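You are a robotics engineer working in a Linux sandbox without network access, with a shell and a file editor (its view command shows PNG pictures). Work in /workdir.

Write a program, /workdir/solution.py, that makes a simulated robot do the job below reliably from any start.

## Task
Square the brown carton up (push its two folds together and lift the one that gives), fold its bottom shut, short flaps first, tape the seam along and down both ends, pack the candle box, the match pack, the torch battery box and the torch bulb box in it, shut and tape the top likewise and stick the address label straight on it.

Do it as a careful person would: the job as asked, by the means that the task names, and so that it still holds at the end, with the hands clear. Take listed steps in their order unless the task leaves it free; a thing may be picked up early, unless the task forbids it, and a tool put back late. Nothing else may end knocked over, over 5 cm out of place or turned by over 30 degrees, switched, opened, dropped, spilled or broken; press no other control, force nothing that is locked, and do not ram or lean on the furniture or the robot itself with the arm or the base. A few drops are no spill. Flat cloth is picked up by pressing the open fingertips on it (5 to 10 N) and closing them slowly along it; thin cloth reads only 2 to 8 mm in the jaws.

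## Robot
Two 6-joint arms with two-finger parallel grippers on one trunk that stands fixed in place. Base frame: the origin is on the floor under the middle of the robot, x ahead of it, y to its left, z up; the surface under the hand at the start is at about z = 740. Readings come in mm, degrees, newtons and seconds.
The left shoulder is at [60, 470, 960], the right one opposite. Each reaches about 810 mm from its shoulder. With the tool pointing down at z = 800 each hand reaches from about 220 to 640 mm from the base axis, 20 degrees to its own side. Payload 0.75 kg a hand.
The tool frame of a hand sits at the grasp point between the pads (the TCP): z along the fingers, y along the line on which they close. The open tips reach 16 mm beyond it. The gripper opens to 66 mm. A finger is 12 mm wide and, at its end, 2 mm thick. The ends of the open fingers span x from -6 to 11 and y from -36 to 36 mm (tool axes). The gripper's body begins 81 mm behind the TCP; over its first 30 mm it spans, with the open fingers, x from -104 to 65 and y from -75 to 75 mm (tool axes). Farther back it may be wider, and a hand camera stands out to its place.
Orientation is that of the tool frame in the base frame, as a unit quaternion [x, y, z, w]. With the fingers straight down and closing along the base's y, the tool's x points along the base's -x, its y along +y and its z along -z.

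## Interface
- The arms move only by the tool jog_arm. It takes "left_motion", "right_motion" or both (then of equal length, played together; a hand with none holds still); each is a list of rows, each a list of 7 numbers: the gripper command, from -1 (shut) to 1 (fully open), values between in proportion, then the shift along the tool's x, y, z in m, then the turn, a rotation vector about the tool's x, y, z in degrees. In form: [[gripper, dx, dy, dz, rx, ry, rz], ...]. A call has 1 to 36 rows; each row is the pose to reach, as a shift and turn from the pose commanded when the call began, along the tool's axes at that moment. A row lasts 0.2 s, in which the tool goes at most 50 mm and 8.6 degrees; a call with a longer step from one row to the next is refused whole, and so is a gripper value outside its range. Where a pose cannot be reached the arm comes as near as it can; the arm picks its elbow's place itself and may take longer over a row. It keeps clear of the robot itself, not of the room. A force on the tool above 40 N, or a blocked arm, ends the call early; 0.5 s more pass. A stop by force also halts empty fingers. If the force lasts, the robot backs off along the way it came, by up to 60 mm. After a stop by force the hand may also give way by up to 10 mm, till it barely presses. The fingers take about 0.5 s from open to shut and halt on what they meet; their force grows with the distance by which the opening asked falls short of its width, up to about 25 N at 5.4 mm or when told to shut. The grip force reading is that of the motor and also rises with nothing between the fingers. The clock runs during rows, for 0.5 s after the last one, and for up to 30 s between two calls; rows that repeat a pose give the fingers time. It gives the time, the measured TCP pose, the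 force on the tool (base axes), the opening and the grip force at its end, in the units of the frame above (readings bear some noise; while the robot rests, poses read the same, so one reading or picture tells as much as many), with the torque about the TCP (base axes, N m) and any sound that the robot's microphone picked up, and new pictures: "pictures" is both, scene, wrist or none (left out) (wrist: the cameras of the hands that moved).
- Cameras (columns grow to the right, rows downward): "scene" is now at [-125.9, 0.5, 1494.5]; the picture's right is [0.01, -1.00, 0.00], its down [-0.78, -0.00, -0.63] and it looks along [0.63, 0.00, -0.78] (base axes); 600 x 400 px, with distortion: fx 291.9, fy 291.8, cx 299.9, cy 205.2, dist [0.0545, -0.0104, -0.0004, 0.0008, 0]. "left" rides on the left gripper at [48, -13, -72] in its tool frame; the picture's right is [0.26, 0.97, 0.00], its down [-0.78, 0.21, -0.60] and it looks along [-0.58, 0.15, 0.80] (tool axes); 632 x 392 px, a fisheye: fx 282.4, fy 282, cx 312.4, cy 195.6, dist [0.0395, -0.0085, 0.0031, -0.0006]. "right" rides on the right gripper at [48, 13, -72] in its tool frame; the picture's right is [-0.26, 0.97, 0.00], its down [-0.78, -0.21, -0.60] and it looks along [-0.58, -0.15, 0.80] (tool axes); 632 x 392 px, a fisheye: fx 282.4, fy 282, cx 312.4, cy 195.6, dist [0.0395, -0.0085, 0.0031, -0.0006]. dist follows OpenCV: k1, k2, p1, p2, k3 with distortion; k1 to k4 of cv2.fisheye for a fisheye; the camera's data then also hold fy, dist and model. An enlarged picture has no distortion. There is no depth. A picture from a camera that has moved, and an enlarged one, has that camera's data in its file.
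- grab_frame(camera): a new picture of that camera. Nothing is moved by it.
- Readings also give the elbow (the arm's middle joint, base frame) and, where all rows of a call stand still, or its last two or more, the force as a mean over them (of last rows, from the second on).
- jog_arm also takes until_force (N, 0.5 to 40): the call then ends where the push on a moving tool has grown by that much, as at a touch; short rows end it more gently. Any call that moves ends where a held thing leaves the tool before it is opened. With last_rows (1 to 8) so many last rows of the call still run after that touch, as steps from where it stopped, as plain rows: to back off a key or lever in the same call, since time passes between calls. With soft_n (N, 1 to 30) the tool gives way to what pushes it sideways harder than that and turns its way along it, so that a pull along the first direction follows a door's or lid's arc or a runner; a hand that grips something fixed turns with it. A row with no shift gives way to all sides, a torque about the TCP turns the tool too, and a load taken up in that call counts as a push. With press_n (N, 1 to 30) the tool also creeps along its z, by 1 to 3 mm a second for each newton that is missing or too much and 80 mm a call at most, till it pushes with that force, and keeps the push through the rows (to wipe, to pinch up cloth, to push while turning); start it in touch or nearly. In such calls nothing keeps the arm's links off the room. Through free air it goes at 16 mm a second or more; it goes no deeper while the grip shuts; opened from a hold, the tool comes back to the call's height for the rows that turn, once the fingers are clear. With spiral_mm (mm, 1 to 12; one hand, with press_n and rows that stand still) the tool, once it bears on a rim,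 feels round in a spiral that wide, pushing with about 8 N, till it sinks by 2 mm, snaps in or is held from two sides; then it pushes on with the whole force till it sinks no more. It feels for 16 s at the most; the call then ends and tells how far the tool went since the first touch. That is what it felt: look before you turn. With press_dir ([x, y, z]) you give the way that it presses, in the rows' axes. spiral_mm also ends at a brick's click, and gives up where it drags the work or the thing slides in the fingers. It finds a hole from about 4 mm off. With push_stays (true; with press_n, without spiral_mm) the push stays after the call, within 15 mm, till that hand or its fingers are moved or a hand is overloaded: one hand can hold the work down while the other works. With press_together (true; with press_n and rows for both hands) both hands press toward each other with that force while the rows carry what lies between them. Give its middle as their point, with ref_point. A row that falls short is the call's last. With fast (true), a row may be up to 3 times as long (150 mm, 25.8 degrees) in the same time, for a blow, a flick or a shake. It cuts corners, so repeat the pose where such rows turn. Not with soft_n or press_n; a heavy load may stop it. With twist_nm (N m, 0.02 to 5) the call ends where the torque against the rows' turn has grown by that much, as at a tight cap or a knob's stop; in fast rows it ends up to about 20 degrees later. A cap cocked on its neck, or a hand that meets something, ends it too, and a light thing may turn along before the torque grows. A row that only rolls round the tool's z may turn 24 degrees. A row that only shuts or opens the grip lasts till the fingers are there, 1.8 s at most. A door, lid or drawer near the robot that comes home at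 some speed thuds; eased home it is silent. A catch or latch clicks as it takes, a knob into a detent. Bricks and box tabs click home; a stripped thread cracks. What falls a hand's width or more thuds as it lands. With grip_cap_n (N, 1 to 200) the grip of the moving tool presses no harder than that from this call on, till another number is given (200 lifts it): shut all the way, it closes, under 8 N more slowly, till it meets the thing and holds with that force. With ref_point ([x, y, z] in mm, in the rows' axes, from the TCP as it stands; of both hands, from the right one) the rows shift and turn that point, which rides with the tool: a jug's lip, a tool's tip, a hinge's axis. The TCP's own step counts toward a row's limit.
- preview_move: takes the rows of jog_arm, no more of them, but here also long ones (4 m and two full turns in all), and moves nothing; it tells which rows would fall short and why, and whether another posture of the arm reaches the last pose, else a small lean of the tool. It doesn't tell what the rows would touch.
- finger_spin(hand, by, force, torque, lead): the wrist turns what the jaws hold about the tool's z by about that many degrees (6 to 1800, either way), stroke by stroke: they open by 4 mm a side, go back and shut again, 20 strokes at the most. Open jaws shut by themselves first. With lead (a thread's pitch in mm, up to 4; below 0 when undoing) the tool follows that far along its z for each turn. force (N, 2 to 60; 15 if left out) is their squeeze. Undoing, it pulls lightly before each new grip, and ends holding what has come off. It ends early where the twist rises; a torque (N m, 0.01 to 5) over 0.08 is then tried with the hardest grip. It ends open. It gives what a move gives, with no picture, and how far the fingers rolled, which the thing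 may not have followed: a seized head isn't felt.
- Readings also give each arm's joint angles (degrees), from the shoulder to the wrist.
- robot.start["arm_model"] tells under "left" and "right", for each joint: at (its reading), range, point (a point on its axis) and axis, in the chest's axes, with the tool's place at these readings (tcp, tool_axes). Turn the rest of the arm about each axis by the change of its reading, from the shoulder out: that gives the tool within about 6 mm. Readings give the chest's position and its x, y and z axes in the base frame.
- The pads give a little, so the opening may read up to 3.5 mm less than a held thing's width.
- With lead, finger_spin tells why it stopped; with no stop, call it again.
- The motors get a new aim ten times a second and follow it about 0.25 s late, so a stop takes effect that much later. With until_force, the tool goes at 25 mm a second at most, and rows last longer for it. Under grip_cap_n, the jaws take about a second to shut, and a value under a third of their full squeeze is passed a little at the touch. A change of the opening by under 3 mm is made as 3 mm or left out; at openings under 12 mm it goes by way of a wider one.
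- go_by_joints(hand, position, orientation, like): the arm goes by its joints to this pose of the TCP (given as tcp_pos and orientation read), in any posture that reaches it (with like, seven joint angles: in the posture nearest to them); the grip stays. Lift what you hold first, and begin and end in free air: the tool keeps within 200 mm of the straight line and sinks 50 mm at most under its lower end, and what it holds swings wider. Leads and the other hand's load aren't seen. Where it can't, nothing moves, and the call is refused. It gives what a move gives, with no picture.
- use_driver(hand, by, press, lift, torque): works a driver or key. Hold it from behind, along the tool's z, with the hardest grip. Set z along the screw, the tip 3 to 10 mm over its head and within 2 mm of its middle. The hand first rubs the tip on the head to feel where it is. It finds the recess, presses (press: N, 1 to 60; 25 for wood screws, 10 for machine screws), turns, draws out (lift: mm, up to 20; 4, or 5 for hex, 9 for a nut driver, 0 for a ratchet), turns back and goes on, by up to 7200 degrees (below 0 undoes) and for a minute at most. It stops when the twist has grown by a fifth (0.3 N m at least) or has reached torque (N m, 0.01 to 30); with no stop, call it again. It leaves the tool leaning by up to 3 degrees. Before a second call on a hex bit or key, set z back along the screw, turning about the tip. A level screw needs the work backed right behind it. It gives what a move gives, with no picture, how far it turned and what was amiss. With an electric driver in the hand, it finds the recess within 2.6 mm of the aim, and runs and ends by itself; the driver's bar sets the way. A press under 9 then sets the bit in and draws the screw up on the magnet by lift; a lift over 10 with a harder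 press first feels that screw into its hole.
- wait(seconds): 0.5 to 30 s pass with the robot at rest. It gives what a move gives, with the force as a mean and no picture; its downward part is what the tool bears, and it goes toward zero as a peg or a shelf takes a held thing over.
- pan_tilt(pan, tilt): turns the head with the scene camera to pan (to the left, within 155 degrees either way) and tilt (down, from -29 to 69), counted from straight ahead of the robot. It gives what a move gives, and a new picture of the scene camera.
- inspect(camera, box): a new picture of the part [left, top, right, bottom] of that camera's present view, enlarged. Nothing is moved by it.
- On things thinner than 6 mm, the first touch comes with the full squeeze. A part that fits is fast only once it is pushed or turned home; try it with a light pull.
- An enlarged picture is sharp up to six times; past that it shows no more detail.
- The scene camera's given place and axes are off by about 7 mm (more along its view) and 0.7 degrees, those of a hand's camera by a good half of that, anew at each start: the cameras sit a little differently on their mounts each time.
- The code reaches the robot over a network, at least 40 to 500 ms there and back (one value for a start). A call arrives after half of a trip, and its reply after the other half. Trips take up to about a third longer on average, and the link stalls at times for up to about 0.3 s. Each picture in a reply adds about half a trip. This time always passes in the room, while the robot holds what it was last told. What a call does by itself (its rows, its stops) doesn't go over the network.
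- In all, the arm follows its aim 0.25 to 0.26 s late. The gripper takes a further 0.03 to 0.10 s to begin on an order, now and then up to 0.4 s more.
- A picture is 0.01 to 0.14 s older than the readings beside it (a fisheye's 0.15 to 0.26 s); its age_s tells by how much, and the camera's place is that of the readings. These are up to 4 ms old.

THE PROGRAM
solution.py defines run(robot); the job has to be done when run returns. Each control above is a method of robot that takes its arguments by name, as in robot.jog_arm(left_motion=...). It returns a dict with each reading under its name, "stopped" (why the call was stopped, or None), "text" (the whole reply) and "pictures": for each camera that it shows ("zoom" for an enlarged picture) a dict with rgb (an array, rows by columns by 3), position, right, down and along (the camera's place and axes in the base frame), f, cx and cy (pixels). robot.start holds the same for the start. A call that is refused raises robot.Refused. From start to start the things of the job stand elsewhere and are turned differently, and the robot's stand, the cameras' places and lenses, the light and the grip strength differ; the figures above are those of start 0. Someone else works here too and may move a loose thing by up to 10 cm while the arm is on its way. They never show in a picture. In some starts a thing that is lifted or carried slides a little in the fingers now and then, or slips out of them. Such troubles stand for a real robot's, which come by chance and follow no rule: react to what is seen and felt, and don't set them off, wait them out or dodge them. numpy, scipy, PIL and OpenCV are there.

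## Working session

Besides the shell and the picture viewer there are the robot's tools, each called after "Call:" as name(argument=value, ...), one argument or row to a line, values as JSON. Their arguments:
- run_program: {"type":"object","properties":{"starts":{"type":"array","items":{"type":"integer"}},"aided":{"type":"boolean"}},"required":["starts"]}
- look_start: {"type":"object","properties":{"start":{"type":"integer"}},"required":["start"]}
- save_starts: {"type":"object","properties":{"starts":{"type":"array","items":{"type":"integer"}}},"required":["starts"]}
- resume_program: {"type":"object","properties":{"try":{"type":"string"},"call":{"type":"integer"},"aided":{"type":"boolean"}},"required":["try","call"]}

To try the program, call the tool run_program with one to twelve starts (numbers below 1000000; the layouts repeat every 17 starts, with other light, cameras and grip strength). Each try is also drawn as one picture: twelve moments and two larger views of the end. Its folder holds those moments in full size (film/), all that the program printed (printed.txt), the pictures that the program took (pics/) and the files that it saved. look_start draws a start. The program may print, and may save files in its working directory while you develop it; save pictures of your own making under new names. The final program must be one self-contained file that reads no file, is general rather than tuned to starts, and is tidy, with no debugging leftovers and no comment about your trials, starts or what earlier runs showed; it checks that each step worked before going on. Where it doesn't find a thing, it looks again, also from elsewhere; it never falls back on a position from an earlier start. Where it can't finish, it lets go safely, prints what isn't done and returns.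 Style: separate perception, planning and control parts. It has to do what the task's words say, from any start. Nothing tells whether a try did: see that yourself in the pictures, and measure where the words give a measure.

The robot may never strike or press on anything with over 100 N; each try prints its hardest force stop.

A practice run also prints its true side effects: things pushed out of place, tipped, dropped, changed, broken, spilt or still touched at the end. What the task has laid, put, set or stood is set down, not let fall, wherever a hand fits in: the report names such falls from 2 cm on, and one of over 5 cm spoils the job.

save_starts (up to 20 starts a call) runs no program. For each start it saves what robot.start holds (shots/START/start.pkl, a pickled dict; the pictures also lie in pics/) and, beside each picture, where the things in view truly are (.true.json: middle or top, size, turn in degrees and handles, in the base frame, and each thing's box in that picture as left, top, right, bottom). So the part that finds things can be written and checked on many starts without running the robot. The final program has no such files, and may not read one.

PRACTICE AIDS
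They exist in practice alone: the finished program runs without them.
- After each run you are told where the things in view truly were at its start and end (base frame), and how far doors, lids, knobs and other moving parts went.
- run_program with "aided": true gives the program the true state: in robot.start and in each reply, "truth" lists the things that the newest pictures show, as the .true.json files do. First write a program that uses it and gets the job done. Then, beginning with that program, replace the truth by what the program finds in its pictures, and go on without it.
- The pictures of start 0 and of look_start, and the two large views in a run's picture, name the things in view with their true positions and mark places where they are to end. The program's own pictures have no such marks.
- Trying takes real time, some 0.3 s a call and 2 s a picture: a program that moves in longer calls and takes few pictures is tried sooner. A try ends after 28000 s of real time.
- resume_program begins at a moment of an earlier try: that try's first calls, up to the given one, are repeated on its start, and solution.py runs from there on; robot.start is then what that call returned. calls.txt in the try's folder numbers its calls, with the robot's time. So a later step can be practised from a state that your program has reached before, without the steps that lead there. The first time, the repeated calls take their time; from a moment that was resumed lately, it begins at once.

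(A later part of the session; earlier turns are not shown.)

Call:
run_program(
  starts=[44,45,46,47,50,52,53,58,59],
  aided=true,
)

```text
start 44: the program ran to its end; ended at 1579 s after 907 calls; force stops 0; side effects: none; picture: runs/108_start44/film.png
truly, at the start (base frame, mm): brown carton middle [394.0, -195.0, 742.0], turned -96.0 degrees; candle box middle [416.0, 52.0, 758.0], turned -49.0 degrees; brown carton inside top [349.0, -190.0, 823.0], turned -96.0 degrees; match pack middle [328.0, 184.0, 755.0], turned 82.0 degrees; torch battery box middle [498.0, 296.0, 755.0], turned -171.0 degrees; torch bulb box middle [551.0, 32.0, 757.0], turned 94.0 degrees; address label middle [558.0, 155.0, 815.0], turned -82.0 degrees; brown carton left wall middle [398.0, -160.0, 748.0], turned to 2.0 degrees (shut 90.0, open 0.0); brown carton left bottom flap middle [311.0, -151.0, 748.0], turned to 0.0 degrees (shut 90.0, open 0.0); brown carton front bottom flap middle [303.0, -185.0, 742.0], turned to 0.0 degrees (shut 90.0, open 0.0); brown carton left top flap middle [484.0, -170.0, 748.0], turned to 0.0 degrees (shut 90.0, open 0.0); brown carton front top flap middle [485.0, -205.0, 742.0], turned to 0.0 degrees (shut 90.0, open 0.0); brown carton back wall middle [376.0, -354.0, 751.0], turned to 178.0 degrees (shut 90.0, open 0.0); brown carton back bottom flap middle [285.0, -344.0, 751.0], turned to 0.0 degrees (shut 90.0, open 0.0); brown carton back top flap middle [467.0, -364.0, 751.0], turned to 0.0 degrees (shut 90.0, open 0.0); label feeder middle [584.0, 158.0, 777.0], turned -82.0 degrees
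truly, at the end (base frame, mm): brown carton middle [409.0, -136.0, 792.0], turned -44.0 degrees; candle box middle [360.0, -219.0, 764.0], turned -44.0 degrees; brown carton inside top [352.0, -195.0, 748.0], turned -44.0 degrees; match pack middle [332.0, -222.0, 795.0], turned 135.0 degrees; torch battery box middle [379.0, -166.0, 797.0], turned -44.0 degrees; torch bulb box middle [359.0, -148.0, 763.0], turned 136.0 degrees; address label middle [375.0, -166.0, 845.0], turned -134.0 degrees; red tape gun middle [466.0, -592.0, 769.0], turned -16.0 degrees; brown carton right top flap middle [407.0, -249.0, 839.0], turned to 90.8 degrees (shut 90.0, open 0.0); brown carton back top flap middle [324.0, -225.0, 843.0], turned to 90.2 degrees (shut 90.0, open 0.0); brown carton right wall middle [436.0, -277.0, 792.0], turned to 89.4 degrees (shut 90.0, open 0.0); brown carton back wall middle [296.0, -255.0, 792.0], turned to 90.6 degrees (shut 90.0, open 0.0); brown carton front top flap middle [381.0, -165.0, 843.0], turned to 90.3 degrees (shut 90.0, open 0.0); brown carton back bottom flap middle [324.0, -225.0, 742.0], turned to 90.0 degrees (shut 90.0, open 0.0); label feeder middle [584.0, 158.0, 777.0], turned -82.0 degrees; brown carton left top flap middle [298.0, -142.0, 839.0], turned to 90.0 degrees (shut 90.0, open 0.0)
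truly, parts that move: brown carton left wall turns from 90 (shut) to 0 (open) degrees: 2 at the start, 2 to 135 on the way, 89.4 at the end; brown carton left bottom flap turns from 90 (shut) to 0 (open) degrees: 0 at the start, 0 to 153.1 on the way, 89.7 at the end; brown carton front bottom flap turns from 90 (shut) to 0 (open) degrees: 0 at the start, -2.5 to 90.5 on the way, 90 at the end; brown carton left top flap turns from 90 (shut) to 0 (open) degrees: 0 at the start, 0 to 150.7 on the way, 90 at the end; brown carton front top flap turns from 90 (shut) to 0 (open) degrees: 0 at the start, -75.6 to 90.4 on the way, 90.3 at the end; brown carton back wall turns from 90 (shut) to 0 (open) degrees: 178 at the start, 45 to 178 on the way, 90.6 at the end; brown carton back bottom flap turns from 90 (shut) to 0 (open) degrees: 0 at the start, -7.7 to 90.5 on the way, 90 at the end; brown carton back top flap turns from 90 (shut) to 0 (open) degrees: 0 at the start, -76.4 to 90.3 on the way, 90.2 at the end

start 45: the program ran to its end; ended at 1009 s after 790 calls; force stops 0; side effects: none; picture: runs/108_start45/film.png
truly, at the start (base frame, mm): brown carton middle [311.0, -217.0, 742.0], turned -70.0 degrees; candle box middle [426.0, 0.0, 758.0], turned -2.0 degrees; brown carton inside top [269.0, -232.0, 823.0], turned -70.0 degrees; match pack middle [312.0, 136.0, 755.0], turned 105.0 degrees; torch battery box middle [340.0, 227.0, 755.0], turned 75.0 degrees; torch bulb box middle [577.0, -56.0, 757.0], turned 115.0 degrees; address label middle [440.0, 162.0, 815.0], turned -94.0 degrees; brown carton left wall middle [300.0, -184.0, 748.0], turned to 2.0 degrees (shut 90.0, open 0.0); brown carton left top flap middle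 [382.0, -154.0, 748.0], turned to 0.0 degrees (shut 90.0, open 0.0); brown carton left bottom flap middle [217.0, -213.0, 748.0], turned to 0.0 degrees (shut 90.0, open 0.0); brown carton front top flap middle [397.0, -186.0, 742.0], turned to 0.0 degrees (shut 90.0, open 0.0); brown carton front bottom flap middle [225.0, -247.0, 742.0], turned to 0.0 degrees (shut 90.0, open 0.0); label feeder middle [466.0, 160.0, 777.0], turned -94.0 degrees; brown carton back wall middle [365.0, -367.0, 751.0], turned to 178.0 degrees (shut 90.0, open 0.0); brown carton back top flap middle [451.0, -337.0, 751.0], turned to 0.0 degrees (shut 90.0, open 0.0); brown carton back bottom flap middle [279.0, -398.0, 751.0], turned to 0.0 degrees (shut 90.0, open 0.0)
truly, at the end (base frame, mm): brown carton middle [311.0, -217.0, 742.0], turned -70.0 degrees; candle box middle [430.0, 321.0, 758.0], turned 68.0 degrees; brown carton inside top [269.0, -232.0, 823.0], turned -70.0 degrees; match pack middle [283.0, 319.0, 755.0], turned -94.0 degrees; torch battery box middle [340.0, 227.0, 755.0], turned 75.0 degrees; torch bulb box middle [643.0, 10.0, 757.0], turned 116.0 degrees; address label middle [440.0, 162.0, 815.0], turned -94.0 degrees; label feeder middle [466.0, 160.0, 777.0], turned -94.0 degrees; brown carton left top flap middle [382.0, -154.0, 748.0], turned to 0.0 degrees (shut 90.0, open 0.0); brown carton front top flap middle [397.0, -186.0, 742.0], turned to 0.0 degrees (shut 90.0, open 0.0); red tape gun middle [462.0, -585.0, 769.0], turned 13.0 degrees; brown carton back bottom flap middle [279.0, -398.0, 751.0], turned to 0.0 degrees (shut 90.0, open 0.0); brown carton back wall middle [365.0, -367.0, 751.0], turned to 178.0 degrees (shut 90.0, open 0.0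); carton leaflet middle [781.0, -317.0, 873.0], turned -98.0 degrees; brown carton back top flap middle [451.0, -337.0, 751.0], turned to 0.0 degrees (shut 90.0, open 0.0); brown carton left wall middle [300.0, -184.0, 748.0], turned to 2.0 degrees (shut 90.0, open 0.0)
truly, parts that move: brown carton left wall turns from 90 (shut) to 0 (open) degrees: 2 at the start, 2 to 2 on the way, 2 at the end; brown carton left top flap turns from 90 (shut) to 0 (open) degrees: 0 at the start, 0 to 0 on the way, 0 at the end; brown carton left bottom flap turns from 90 (shut) to 0 (open) degrees: 0 at the start, 0 to 0 on the way, 0 at the end; brown carton front top flap turns from 90 (shut) to 0 (open) degrees: 0 at the start, 0 to 0 on the way, 0 at the end; brown carton front bottom flap turns from 90 (shut) to 0 (open) degrees: 0 at the start, 0 to 0 on the way, 0 at the end; brown carton back wall turns from 90 (shut) to 0 (open) degrees: 178 at the start, 178 to 178 on the way, 178 at the end; brown carton back top flap turns from 90 (shut) to 0 (open) degrees: 0 at the start, 0 to 0 on the way, 0 at the end; brown carton back bottom flap turns from 90 (shut) to 0 (open) degrees: 0 at the start, 0 to 0 on the way, 0 at the end
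Trying the step clear_work_place again because the work place could not be cleared.
Trying the step clear_work_place again because the work place could not be cleared.

start 46: the program ran to its end; ended at 1864 s after 1102 calls; force stops 0; side effects: none; picture: runs/108_start46/film.png
truly, at the start (base frame, mm): brown carton middle [402.0, -144.0, 742.0], turned -60.0 degrees; candle box middle [418.0, 69.0, 758.0], turned 112.0 degrees; brown carton inside top [364.0, -166.0, 823.0], turned -60.0 degrees; match pack middle [393.0, 349.0, 755.0], turned 137.0 degrees; torch battery box middle [331.0, 168.0, 755.0], turned 157.0 degrees; torch bulb box middle [561.0, 84.0, 757.0], turned -10.0 degrees; address label middle [504.0, 224.0, 815.0], turned -83.0 degrees; brown carton left bottom flap middle [309.0, -157.0, 748.0], turned to 0.0 degrees (shut 90.0, open 0.0); brown carton front bottom flap middle [323.0, -189.0, 742.0], turned to 0.0 degrees (shut 90.0, open 0.0); brown carton left wall middle [385.0, -113.0, 748.0], turned to 2.0 degrees (shut 90.0, open 0.0); brown carton back bottom flap middle [402.0, -328.0, 751.0], turned to 0.0 degrees (shut 90.0, open 0.0); brown carton back wall middle [482.0, -283.0, 751.0], turned to 178.0 degrees (shut 90.0, open 0.0); brown carton left top flap middle [461.0, -70.0, 748.0], turned to 0.0 degrees (shut 90.0, open 0.0); brown carton front top flap middle [481.0, -99.0, 742.0], turned to 0.0 degrees (shut 90.0, open 0.0); brown carton back top flap middle [561.0, -237.0, 751.0], turned to 0.0 degrees (shut 90.0, open 0.0); label feeder middle [530.0, 227.0, 777.0], turned -83.0 degrees
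truly, at the end (base frame, mm): brown carton middle [409.0, -138.0, 792.0], turned -45.0 degrees; candle box middle [361.0, -224.0, 764.0], turned 135.0 degrees; brown carton inside top [351.0, -196.0, 748.0], turned -45.0 degrees; match pack middle [334.0, -224.0, 795.0], turned 136.0 degrees; torch battery box middle [379.0, -169.0, 797.0], turned 137.0 degrees; torch bulb box middle [360.0, -149.0, 763.0], turned -45.0 degrees; address label middle [375.0, -171.0, 845.0], turned -136.0 degrees; red tape gun middle [514.0, -561.0, 769.0], turned -20.0 degrees; brown carton right top flap middle [406.0, -253.0, 837.0], turned to 92.4 degrees (shut 90.0, open 0.0); brown carton back top flap middle [327.0, -229.0, 843.0], turned to 90.2 degrees (shut 90.0, open 0.0); brown carton right wall middle [436.0, -281.0, 792.0], turned to 87.6 degrees (shut 90.0, open 0.0); brown carton back wall middle [298.0, -258.0, 792.0], turned to 92.4 degrees (shut 90.0, open 0.0); label feeder middle [530.0, 227.0, 777.0], turned -83.0 degrees; brown carton front top flap middle [380.0, -167.0, 843.0], turned to 90.3 degrees (shut 90.0, open 0.0); brown carton back bottom flap middle [327.0, -229.0, 742.0], turned to 90.0 degrees (shut 90.0, open 0.0); brown carton left top flap middle [301.0, -143.0, 839.0], turned to 90.0 degrees (shut 90.0, open 0.0)
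truly, parts that move: brown carton left bottom flap turns from 90 (shut) to 0 (open) degrees: 0 at the start, 0 to 154.5 on the way, 89.7 at the end; brown carton front bottom flap turns from 90 (shut) to 0 (open) degrees: 0 at the start, -3 to 90.3 on the way, 90 at the end; brown carton left wall turns from 90 (shut) to 0 (open) degrees: 2 at the start, 2 to 135 on the way, 87.6 at the end; brown carton back bottom flap turns from 90 (shut) to 0 (open) degrees: 0 at the start, -8.8 to 90.4 on the way, 90 at the end; brown carton back wall turns from 90 (shut) to 0 (open) degrees: 178 at the start, 45 to 178 on the way, 92.4 at the end; brown carton left top flap turns from 90 (shut) to 0 (open) degrees: 0 at the start, 0 to 153.8 on the way, 90 at the end; brown carton front top flap turns from 90 (shut) to 0 (open) degrees: 0 at the start, -77.9 to 90.3 on the way, 90.3 at the end; brown carton back top flap turns from 90 (shut) to 0 (open) degrees: 0 at the start, -78.4 to 90.4 on the way, 90.2 at the end
Trying the step shut_and_tape again because the tape gun did not get to its place.

start 47: the program ran to its end; ended at 953 s after 654 calls; force stops 0; side effects: none; picture: runs/108_start47/film.png
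truly, at the start (base frame, mm): brown carton middle [390.0, -270.0, 742.0], turned -90.0 degrees; candle box middle [315.0, -85.0, 758.0], turned -88.0 degrees; brown carton inside top [345.0, -270.0, 823.0], turned -90.0 degrees; match pack middle [348.0, 0.0, 755.0], turned 2.0 degrees; torch battery box middle [366.0, 112.0, 755.0], turned -55.0 degrees; torch bulb box middle [538.0, -49.0, 757.0], turned 79.0 degrees; address label middle [485.0, 50.0, 815.0], turned -90.0 degrees; brown carton back wall middle [390.0, -430.0, 751.0], turned to 178.0 degrees (shut 90.0, open 0.0); brown carton back bottom flap middle [299.0, -430.0, 751.0], turned to 0.0 degrees (shut 90.0, open 0.0); brown carton front bottom flap middle [299.0, -270.0, 742.0], turned to 0.0 degrees (shut 90.0, open 0.0); brown carton left bottom flap middle [303.0, -235.0, 748.0], turned to 0.0 degrees (shut 90.0, open 0.0); brown carton left wall middle [390.0, -235.0, 748.0], turned to 2.0 degrees (shut 90.0, open 0.0); brown carton back top flap middle [481.0, -430.0, 751.0], turned to 0.0 degrees (shut 90.0, open 0.0); brown carton front top flap middle [481.0, -270.0, 742.0], turned to 0.0 degrees (shut 90.0, open 0.0); brown carton left top flap middle [477.0, -235.0, 748.0], turned to 0.0 degrees (shut 90.0, open 0.0); label feeder middle [511.0, 50.0, 777.0], turned -90.0 degrees
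truly, at the end (base frame, mm): brown carton middle [375.0, -189.0, 742.0], turned -96.0 degrees; candle box middle [518.0, 218.0, 758.0], turned -79.0 degrees; brown carton inside top [331.0, -184.0, 823.0], turned -96.0 degrees; match pack middle [401.0, 278.0, 755.0], turned 61.0 degrees; torch battery box middle [277.0, 281.0, 755.0], turned -132.0 degrees; torch bulb box middle [523.0, 295.0, 757.0], turned -80.0 degrees; address label middle [499.0, 57.0, 816.0], turned -87.0 degrees; red tape gun middle [404.0, -663.0, 769.0], turned 5.0 degrees; brown carton right wall middle [355.0, -383.0, 745.0], turned to 2.0 degrees (shut 90.0, open 0.0); brown carton right bottom flap middle [268.0, -374.0, 745.0], turned to 0.1 degrees (shut 90.0, open 0.0); brown carton back wall middle [358.0, -348.0, 751.0], turned to 178.0 degrees (shut 90.0, open 0.0); brown carton right top flap middle [442.0, -392.0, 745.0], turned to 0.4 degrees (shut 90.0, open 0.0); brown carton back bottom flap middle [268.0, -339.0, 751.0], turned to -0.3 degrees (shut 90.0, open 0.0); brown carton back top flap middle [449.0, -358.0, 751.0], turned to -0.1 degrees (shut 90.0, open 0.0)
truly, parts that move: brown carton back wall turns from 90 (shut) to 0 (open) degrees: 178 at the start, 178 to 178 on the way, 178 at the end; brown carton back bottom flap turns from 90 (shut) to 0 (open) degrees: 0 at the start, -0.5 to 0.5 on the way, -0.3 at the end; brown carton front bottom flap turns from 90 (shut) to 0 (open) degrees: 0 at the start, 0 to 0.5 on the way, 0.1 at the end; brown carton left bottom flap turns from 90 (shut) to 0 (open) degrees: 0 at the start, -0.6 to 0.3 on the way, 0.3 at the end; brown carton left wall turns from 90 (shut) to 0 (open) degrees: 2 at the start, 2 to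 2 on the way, 2 at the end; brown carton back top flap turns from 90 (shut) to 0 (open) degrees: 0 at the start, -0.1 to 0.5 on the way, -0.1 at the end; brown carton front top flap turns from 90 (shut) to 0 (open) degrees: 0 at the start, 0 to 0.4 on the way, 0.2 at the end; brown carton left top flap turns from 90 (shut) to 0 (open) degrees: 0 at the start, -0.7 to 0.4 on the way, 0.2 at the end
Trying the step square_up again because the carton could not be squared up.
Trying the step square_up again because the carton could not be squared up.

start 50: the program ran to its end; ended at 1725 s after 990 calls; force stops 0; side effects: none; picture: runs/108_start50/film.png
truly, at the start (base frame, mm): candle box middle [490.0, 55.0, 758.0], turned -141.0 degrees; brown carton inside top [348.0, -214.0, 823.0], turned -81.0 degrees; match pack middle [305.0, 10.0, 755.0], turned -9.0 degrees; torch battery box middle [511.0, 178.0, 755.0], turned -110.0 degrees; torch bulb box middle [353.0, 296.0, 757.0], turned 84.0 degrees; address label middle [622.0, 75.0, 815.0], turned -72.0 degrees; brown carton back top flap middle [508.0, -349.0, 751.0], turned to 0.0 degrees (shut 90.0, open 0.0); brown carton back wall middle [418.0, -364.0, 751.0], turned to 178.0 degrees (shut 90.0, open 0.0); brown carton back bottom flap middle [328.0, -379.0, 751.0], turned to 0.0 degrees (shut 90.0, open 0.0); brown carton front top flap middle [483.0, -192.0, 742.0], turned to 0.0 degrees (shut 90.0, open 0.0); brown carton left top flap middle [473.0, -158.0, 748.0], turned to 0.0 degrees (shut 90.0, open 0.0); brown carton left wall middle [387.0, -172.0, 748.0], turned to 2.0 degrees (shut 90.0, open 0.0); red tape gun middle [494.0, -574.0, 769.0], turned -19.0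 degrees; brown carton front bottom flap middle [302.0, -221.0, 742.0], turned to 0.0 degrees (shut 90.0, open 0.0); brown carton left bottom flap middle [300.0, -186.0, 748.0], turned to 0.0 degrees (shut 90.0, open 0.0); carton leaflet middle [833.0, -337.0, 873.0], turned -80.0 degrees
truly, at the end (base frame, mm): brown carton middle [405.0, -135.0, 792.0], turned -44.0 degrees; candle box middle [358.0, -217.0, 764.0], turned 137.0 degrees; torch battery box middle [375.0, -163.0, 797.0], turned -43.0 degrees; torch bulb box middle [355.0, -147.0, 763.0], turned 137.0 degrees; address label middle [372.0, -169.0, 845.0], turned -132.0 degrees; red tape gun middle [518.0, -576.0, 769.0], turned -21.0 degrees; brown carton right top flap middle [404.0, -248.0, 836.0], turned to 94.3 degrees (shut 90.0, open 0.0); brown carton back top flap middle [322.0, -226.0, 843.0], turned to 90.3 degrees (shut 90.0, open 0.0); brown carton right wall middle [434.0, -276.0, 792.0], turned to 88.9 degrees (shut 90.0, open 0.0); brown carton back wall middle [294.0, -255.0, 792.0], turned to 91.1 degrees (shut 90.0, open 0.0); brown carton front top flap middle [377.0, -164.0, 843.0], turned to 90.3 degrees (shut 90.0, open 0.0); brown carton back bottom flap middle [322.0, -226.0, 742.0], turned to 90.0 degrees (shut 90.0, open 0.0); brown carton left top flap middle [295.0, -142.0, 838.0], turned to 91.2 degrees (shut 90.0, open 0.0)
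truly, parts that move: brown carton back top flap turns from 90 (shut) to 0 (open) degrees: 0 at the start, -78.9 to 90.5 on the way, 90.3 at the end; brown carton back wall turns from 90 (shut) to 0 (open) degrees: 178 at the start, 45 to 178 on the way, 91.1 at the end; brown carton back bottom flap turns from 90 (shut) to 0 (open) degrees: 0 at the start, -8.4 to 90.4 on the way, 90 at the end; brown carton front top flap turns from 90 (shut) to 0 (open) degrees: 0 at the start, -78.1 to 90.4 on the way, 90.3 at the end; brown carton left top flap turns from 90 (shut) to 0 (open) degrees: 0 at the start, 0 to 154.1 on the way, 91.2 at the end; brown carton left wall turns from 90 (shut) to 0 (open) degrees: 2 at the start, 2 to 135 on the way, 88.9 at the end; brown carton front bottom flap turns from 90 (shut) to 0 (open) degrees: 0 at the start, -2 to 90.4 on the way, 90 at the end; brown carton left bottom flap turns from 90 (shut) to 0 (open) degrees: 0 at the start, 0 to 152.7 on the way, 89.7 at the end

start 52: the program ran to its end; ended at 999 s after 545 calls; force stops 0; side effects: gp candles is still touched; gp candles was dropped, not set down; candle box was let fall 5 cm into its place; picture: runs/108_start52/film.png
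truly, at the start (base frame, mm): brown carton middle [438.0, -204.0, 742.0], turned -86.0 degrees; candle box middle [346.0, 26.0, 758.0], turned -110.0 degrees; brown carton inside top [394.0, -208.0, 823.0], turned -86.0 degrees; match pack middle [483.0, 26.0, 755.0], turned -123.0 degrees; torch battery box middle [379.0, 230.0, 755.0], turned -41.0 degrees; torch bulb box middle [573.0, 69.0, 757.0], turned 169.0 degrees; address label middle [517.0, 196.0, 815.0], turned -67.0 degrees; brown carton left bottom flap middle [348.0, -176.0, 748.0], turned to 0.0 degrees (shut 90.0, open 0.0); brown carton left wall middle [436.0, -169.0, 748.0], turned to 2.0 degrees (shut 90.0, open 0.0); brown carton front bottom flap middle [347.0, -211.0, 742.0], turned to 0.0 degrees (shut 90.0, open 0.0); brown carton left top flap middle [523.0, -163.0, 748.0], turned to 0.0 degrees (shut 90.0, open 0.0); brown carton back bottom flap middle [359.0, -370.0, 751.0], turned to 0.0 degrees (shut 90.0, open 0.0); brown carton back wall middle [450.0, -364.0, 751.0], turned to 178.0 degrees (shut 90.0, open 0.0); brown carton front top flap middle [529.0, -198.0, 742.0], turned to 0.0 degrees (shut 90.0, open 0.0); brown carton back top flap middle [541.0, -357.0, 751.0], turned to 0.0 degrees (shut 90.0, open 0.0); label feeder middle [541.0, 206.0, 777.0], turned -67.0 degrees
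truly, at the end (base frame, mm): brown carton middle [407.0, -135.0, 792.0], turned -44.0 degrees; candle box middle [320.0, 363.0, 819.0], turned 112.0 degrees; brown carton inside top [350.0, -193.0, 748.0], turned -44.0 degrees; match pack middle [462.0, 383.0, 755.0], turned -102.0 degrees; torch battery box middle [379.0, 230.0, 755.0], turned -41.0 degrees; torch bulb box middle [559.0, 362.0, 757.0], turned -105.0 degrees; address label middle [517.0, 196.0, 815.0], turned -67.0 degrees; label feeder middle [541.0, 206.0, 777.0], turned -67.0 degrees; brown carton back top flap middle [273.0, -269.0, 875.0], turned to -39.1 degrees (shut 90.0, open 0.0); brown carton right top flap middle [431.0, -271.0, 880.0], turned to 4.8 degrees (shut 90.0, open 0.0); brown carton right wall middle [433.0, -274.0, 792.0], turned to 90.9 degrees (shut 90.0, open 0.0); red tape gun middle [554.0, -587.0, 769.0], turned -2.0 degrees; brown carton back wall middle [291.0, -250.0, 792.0], turned to 89.1 degrees (shut 90.0, open 0.0); brown carton right bottom flap middle [404.0, -245.0, 746.0], turned to 90.8 degrees (shut 90.0, open 0.0); brown carton back bottom flap middle [319.0, -221.0, 742.0], turned to 90.3 degrees (shut 90.0, open 0.0); brown carton front top flap middle [424.0, -117.0, 875.0], turned to -37.3 degrees (shut 90.0, open 0.0)
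truly, parts that move: brown carton left bottom flap turns from 90 (shut) to 0 (open) degrees: 0 at the start, 0 to 154.4 on the way, 90 at the end; brown carton left wall turns from 90 (shut) to 0 (open) degrees: 2 at the start, 2 to 135 on the way, 90.9 at the end; brown carton front bottom flap turns from 90 (shut) to 0 (open) degrees: 0 at the start, -3.2 to 90.5 on the way, 90.3 at the end; brown carton left top flap turns from 90 (shut) to 0 (open) degrees: 0 at the start, 0 to 0 on the way, -0 at the end; brown carton back bottom flap turns from 90 (shut) to 0 (open) degrees: 0 at the start, -8 to 90.4 on the way, 90.3 at the end; brown carton back wall turns from 90 (shut) to 0 (open) degrees: 178 at the start, 45 to 178 on the way, 89.1 at the end; brown carton front top flap turns from 90 (shut) to 0 (open) degrees: 0 at the start, -73.7 to 6 on the way, -37.3 at the end; brown carton back top flap turns from 90 (shut) to 0 (open) degrees: 0 at the start, -76.5 to 5.5 on the way, -39.1 at the end
Trying the step tumble again because a move was cut short: out of reach.
Trying the step tumble again because a move was cut short: out of reach.

start 53: the program ran to its end; ended at 1636 s after 920 calls; force stops 0; side effects: none; picture: runs/108_start53/film.png
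truly, at the start (base frame, mm): brown carton middle [360.0, -188.0, 742.0], turned -84.0 degrees; candle box middle [331.0, 35.0, 758.0], turned -82.0 degrees; brown carton inside top [316.0, -192.0, 823.0], turned -84.0 degrees; match pack middle [423.0, 274.0, 755.0], turned 151.0 degrees; torch battery box middle [394.0, 131.0, 755.0], turned -91.0 degrees; torch bulb box middle [554.0, -69.0, 757.0], turned -68.0 degrees; address label middle [573.0, 160.0, 815.0], turned -67.0 degrees; brown carton left wall middle [357.0, -153.0, 748.0], turned to 2.0 degrees (shut 90.0, open 0.0); brown carton left bottom flap middle [270.0, -162.0, 748.0], turned to 0.0 degrees (shut 90.0, open 0.0); brown carton left top flap middle [444.0, -144.0, 748.0], turned to 0.0 degrees (shut 90.0, open 0.0); brown carton front bottom flap middle [270.0, -197.0, 742.0], turned to 0.0 degrees (shut 90.0, open 0.0); brown carton front top flap middle [451.0, -178.0, 742.0], turned to 0.0 degrees (shut 90.0, open 0.0); brown carton back wall middle [377.0, -347.0, 751.0], turned to 178.0 degrees (shut 90.0, open 0.0); brown carton back bottom flap middle [286.0, -356.0, 751.0], turned to 0.0 degrees (shut 90.0, open 0.0); brown carton back top flap middle [467.0, -338.0, 751.0], turned to 0.0 degrees (shut 90.0, open 0.0); label feeder middle [596.0, 170.0, 777.0], turned -67.0 degrees
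truly, at the end (base frame, mm): brown carton middle [419.0, -132.0, 792.0], turned -42.0 degrees; candle box middle [372.0, -222.0, 764.0], turned -40.0 degrees; brown carton inside top [364.0, -193.0, 748.0], turned -42.0 degrees; match pack middle [351.0, -222.0, 795.0], turned 134.0 degrees; torch battery box middle [393.0, -161.0, 797.0], turned -42.0 degrees; torch bulb box middle [368.0, -147.0, 763.0], turned -40.0 degrees; address label middle [385.0, -165.0, 845.0], turned -131.0 degrees; brown carton right top flap middle [422.0, -246.0, 837.0], turned to 92.8 degrees (shut 90.0, open 0.0); brown carton back top flap middle [341.0, -227.0, 843.0], turned to 90.3 degrees (shut 90.0, open 0.0); brown carton back wall middle [314.0, -257.0, 792.0], turned to 91.8 degrees (shut 90.0, open 0.0); brown carton right wall middle [453.0, -272.0, 792.0], turned to 88.2 degrees (shut 90.0, open 0.0); red tape gun middle [570.0, -541.0, 769.0], turned -6.0 degrees; brown carton front top flap middle [392.0, -162.0, 843.0], turned to 90.3 degrees (shut 90.0, open 0.0); brown carton back bottom flap middle [341.0, -227.0, 742.0], turned to 90.0 degrees (shut 90.0, open 0.0); brown carton left top flap middle [310.0, -143.0, 839.0], turned to 90.0 degrees (shut 90.0, open 0.0); label feeder middle [596.0, 170.0, 777.0], turned -67.0 degrees
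truly, parts that move: brown carton left wall turns from 90 (shut) to 0 (open) degrees: 2 at the start, 2 to 135 on the way, 88.2 at the end; brown carton left bottom flap turns from 90 (shut) to 0 (open) degrees: 0 at the start, 0 to 155.7 on the way, 89.7 at the end; brown carton left top flap turns from 90 (shut) to 0 (open) degrees: 0 at the start, 0 to 150.8 on the way, 90 at the end; brown carton front bottom flap turns from 90 (shut) to 0 (open) degrees: 0 at the start, -2.7 to 90.3 on the way, 90 at the end; brown carton front top flap turns from 90 (shut) to 0 (open) degrees: 0 at the start, -77.7 to 90.4 on the way, 90.3 at the end; brown carton back wall turns from 90 (shut) to 0 (open) degrees: 178 at the start, 45 to 178 on the way, 91.8 at the end; brown carton back bottom flap turns from 90 (shut) to 0 (open) degrees: 0 at the start, -9.9 to 90.3 on the way, 90 at the end; brown carton back top flap turns from 90 (shut) to 0 (open) degrees: 0 at the start, -78.8 to 90.4 on the way, 90.3 at the end
Trying the step tumble again because a move was cut short: out of reach.

start 58: the program ran to its end; ended at 1333 s after 767 calls; force stops 3, the hardest at 42 N; side effects: gp carton back top is still touched; gp carton front top is still touched; picture: runs/108_start58/film.png
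truly, at the start (base frame, mm): brown carton middle [330.0, -265.0, 742.0], turned -90.0 degrees; candle box middle [289.0, 45.0, 758.0], turned -2.0 degrees; brown carton inside top [285.0, -265.0, 823.0], turned -90.0 degrees; match pack middle [525.0, -58.0, 755.0], turned 92.0 degrees; torch battery box middle [397.0, 58.0, 755.0], turned -83.0 degrees; torch bulb box middle [463.0, 220.0, 757.0], turned -5.0 degrees; address label middle [541.0, 89.0, 815.0], turned -95.0 degrees; brown carton back top flap middle [420.0, -426.0, 751.0], turned to 0.0 degrees (shut 90.0, open 0.0); brown carton back wall middle [328.0, -425.0, 751.0], turned to 178.0 degrees (shut 90.0, open 0.0); brown carton front top flap middle [421.0, -266.0, 742.0], turned to 0.0 degrees (shut 90.0, open 0.0); brown carton left top flap middle [417.0, -231.0, 748.0], turned to 0.0 degrees (shut 90.0, open 0.0); brown carton back bottom flap middle [237.0, -425.0, 751.0], turned to 0.0 degrees (shut 90.0, open 0.0); brown carton left wall middle [330.0, -230.0, 748.0], turned to 2.0 degrees (shut 90.0, open 0.0); red tape gun middle [442.0, -627.0, 769.0], turned -6.0 degrees; brown carton front bottom flap middle [238.0, -265.0, 742.0], turned to 0.0 degrees (shut 90.0, open 0.0); brown carton left bottom flap middle [243.0, -230.0, 748.0], turned to 0.0 degrees (shut 90.0, open 0.0)
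truly, at the end (base frame, mm): brown carton middle [425.0, -122.0, 792.0], turned -42.0 degrees; candle box middle [379.0, -212.0, 764.0], turned -42.0 degrees; brown carton inside top [370.0, -183.0, 748.0], turned -42.0 degrees; match pack middle [356.0, -219.0, 798.0], turned 135.0 degrees; torch battery box middle [398.0, -153.0, 800.0], turned -41.0 degrees; torch bulb box middle [375.0, -138.0, 766.0], turned 141.0 degrees; address label middle [541.0, 89.0, 815.0], turned -95.0 degrees; brown carton back top flap middle [335.0, -233.0, 878.0], turned to 30.8 degrees (shut 90.0, open 0.0); brown carton front top flap middle [424.0, -122.0, 884.0], turned to 0.1 degrees (shut 90.0, open 0.0); brown carton left top flap middle [316.0, -133.0, 845.0], turned to 81.4 degrees (shut 90.0, open 0.0); brown carton back wall middle [321.0, -248.0, 792.0], turned to 92.4 degrees (shut 90.0, open 0.0); brown carton right top flap middle [429.0, -237.0, 836.0], turned to 94.3 degrees (shut 90.0, open 0.0); brown carton left wall middle [285.0, -107.0, 792.0], turned to 87.5 degrees (shut 90.0, open 0.0); brown carton back bottom flap middle [348.0, -218.0, 742.0], turned to 90.0 degrees (shut 90.0, open 0.0); brown carton right wall middle [460.0, -263.0, 792.0], turned to 87.5 degrees (shut 90.0, open 0.0); brown carton front bottom flap middle [397.0, -152.0, 742.0], turned to 90.0 degrees (shut 90.0, open 0.0)
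truly, parts that move: brown carton back top flap turns from 90 (shut) to 0 (open) degrees: 0 at the start, -79.1 to 37 on the way, 30.8 at the end; brown carton back wall turns from 90 (shut) to 0 (open) degrees: 178 at the start, 45 to 178 on the way, 92.4 at the end; brown carton front top flap turns from 90 (shut) to 0 (open) degrees: 0 at the start, -77.4 to 5.3 on the way, 0.1 at the end; brown carton left top flap turns from 90 (shut) to 0 (open) degrees: 0 at the start, 0 to 153.2 on the way, 81.4 at the end; brown carton back bottom flap turns from 90 (shut) to 0 (open) degrees: 0 at the start, -9.1 to 90.4 on the way, 90 at the end; brown carton left wall turns from 90 (shut) to 0 (open) degrees: 2 at the start, 2 to 135 on the way, 87.5 at the end; brown carton front bottom flap turns from 90 (shut) to 0 (open) degrees: 0 at the start, -3.7 to 90.4 on the way, 90 at the end; brown carton left bottom flap turns from 90 (shut) to 0 (open) degrees: 0 at the start, 0 to 153.2 on the way, 89.7 at the end
Trying the step tumble again because a move was cut short: out of reach.
Trying the step shut_and_tape again because a move was cut short: stopped in row 3 (right hand): the force on the tool passed its limit at 41 N (the readings are from after the stop); the commanded pose is now the measured one.
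Trying the step shut_and_tape again because a move was cut short: stopped in row 3 (right hand): the force on the tool passed its limit at 42 N (the readings are from after the stop); the commanded pose is now the measured one.

start 59: the program ran to its end; ended at 1726 s after 947 calls; force stops 0; side effects: none; picture: runs/108_start59/film.png
truly, at the start (base frame, mm): brown carton middle [386.0, -202.0, 742.0], turned -76.0 degrees; candle box middle [552.0, -28.0, 758.0], turned 83.0 degrees; brown carton inside top [343.0, -213.0, 823.0], turned -76.0 degrees; match pack middle [333.0, -20.0, 755.0], turned -117.0 degrees; torch battery box middle [332.0, 80.0, 755.0], turned 147.0 degrees; torch bulb box middle [379.0, 205.0, 757.0], turned -61.0 degrees; address label middle [518.0, 92.0, 815.0], turned -68.0 degrees; label feeder middle [542.0, 102.0, 777.0], turned -68.0 degrees; brown carton left wall middle [377.0, -168.0, 748.0], turned to 2.0 degrees (shut 90.0, open 0.0); brown carton left top flap middle [462.0, -146.0, 748.0], turned to 0.0 degrees (shut 90.0, open 0.0); brown carton left bottom flap middle [292.0, -189.0, 748.0], turned to 0.0 degrees (shut 90.0, open 0.0); brown carton front bottom flap middle [297.0, -224.0, 742.0], turned to 0.0 degrees (shut 90.0, open 0.0); brown carton back bottom flap middle [336.0, -379.0, 751.0], turned to 0.0 degrees (shut 90.0, open 0.0); brown carton front top flap middle [474.0, -179.0, 742.0], turned to 0.0 degrees (shut 90.0, open 0.0); brown carton back wall middle [425.0, -357.0, 751.0], turned to 178.0 degrees (shut 90.0, open 0.0); brown carton back top flap middle [513.0, -334.0, 751.0], turned to 0.0 degrees (shut 90.0, open 0.0)
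truly, at the end (base frame, mm): brown carton middle [411.0, -129.0, 792.0], turned -42.0 degrees; candle box middle [367.0, -218.0, 764.0], turned 138.0 degrees; brown carton inside top [357.0, -191.0, 748.0], turned -42.0 degrees; match pack middle [341.0, -219.0, 795.0], turned -45.0 degrees; torch battery box middle [384.0, -162.0, 796.0], turned 139.0 degrees; torch bulb box middle [359.0, -139.0, 764.0], turned -41.0 degrees; address label middle [381.0, -160.0, 845.0], turned -134.0 degrees; brown carton right top flap middle [415.0, -243.0, 839.0], turned to 90.6 degrees (shut 90.0, open 0.0); brown carton back top flap middle [332.0, -223.0, 843.0], turned to 90.2 degrees (shut 90.0, open 0.0); brown carton back wall middle [305.0, -254.0, 792.0], turned to 91.1 degrees (shut 90.0, open 0.0); brown carton right wall middle [445.0, -269.0, 792.0], turned to 88.9 degrees (shut 90.0, open 0.0); red tape gun middle [581.0, -651.0, 769.0], turned -16.0 degrees; brown carton front top flap middle [384.0, -160.0, 843.0], turned to 90.3 degrees (shut 90.0, open 0.0); brown carton back bottom flap middle [332.0, -223.0, 742.0], turned to 90.0 degrees (shut 90.0, open 0.0); brown carton left top flap middle [302.0, -140.0, 839.0], turned to 90.0 degrees (shut 90.0, open 0.0); label feeder middle [542.0, 102.0, 777.0], turned -68.0 degrees
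truly, parts that move: brown carton left wall turns from 90 (shut) to 0 (open) degrees: 2 at the start, 2 to 135 on the way, 88.9 at the end; brown carton left top flap turns from 90 (shut) to 0 (open) degrees: 0 at the start, 0 to 152.3 on the way, 90 at the end; brown carton left bottom flap turns from 90 (shut) to 0 (open) degrees: 0 at the start, 0 to 153.1 on the way, 89.7 at the end; brown carton front bottom flap turns from 90 (shut) to 0 (open) degrees: 0 at the start, -5.4 to 90.5 on the way, 90 at the end; brown carton back bottom flap turns from 90 (shut) to 0 (open) degrees: 0 at the start, -8 to 90.5 on the way, 90 at the end; brown carton front top flap turns from 90 (shut) to 0 (open) degrees: 0 at the start, -78 to 90.3 on the way, 90.3 at the end; brown carton back wall turns from 90 (shut) to 0 (open) degrees: 178 at the start, 45 to 178 on the way, 91.1 at the end; brown carton back top flap turns from 90 (shut) to 0 (open) degrees: 0 at the start, -78.2 to 90.3 on the way, 90.2 at the end
Trying the step tumble again because a move was cut short: out of reach.
Trying the step tumble again because a move was cut short: out of reach.
```

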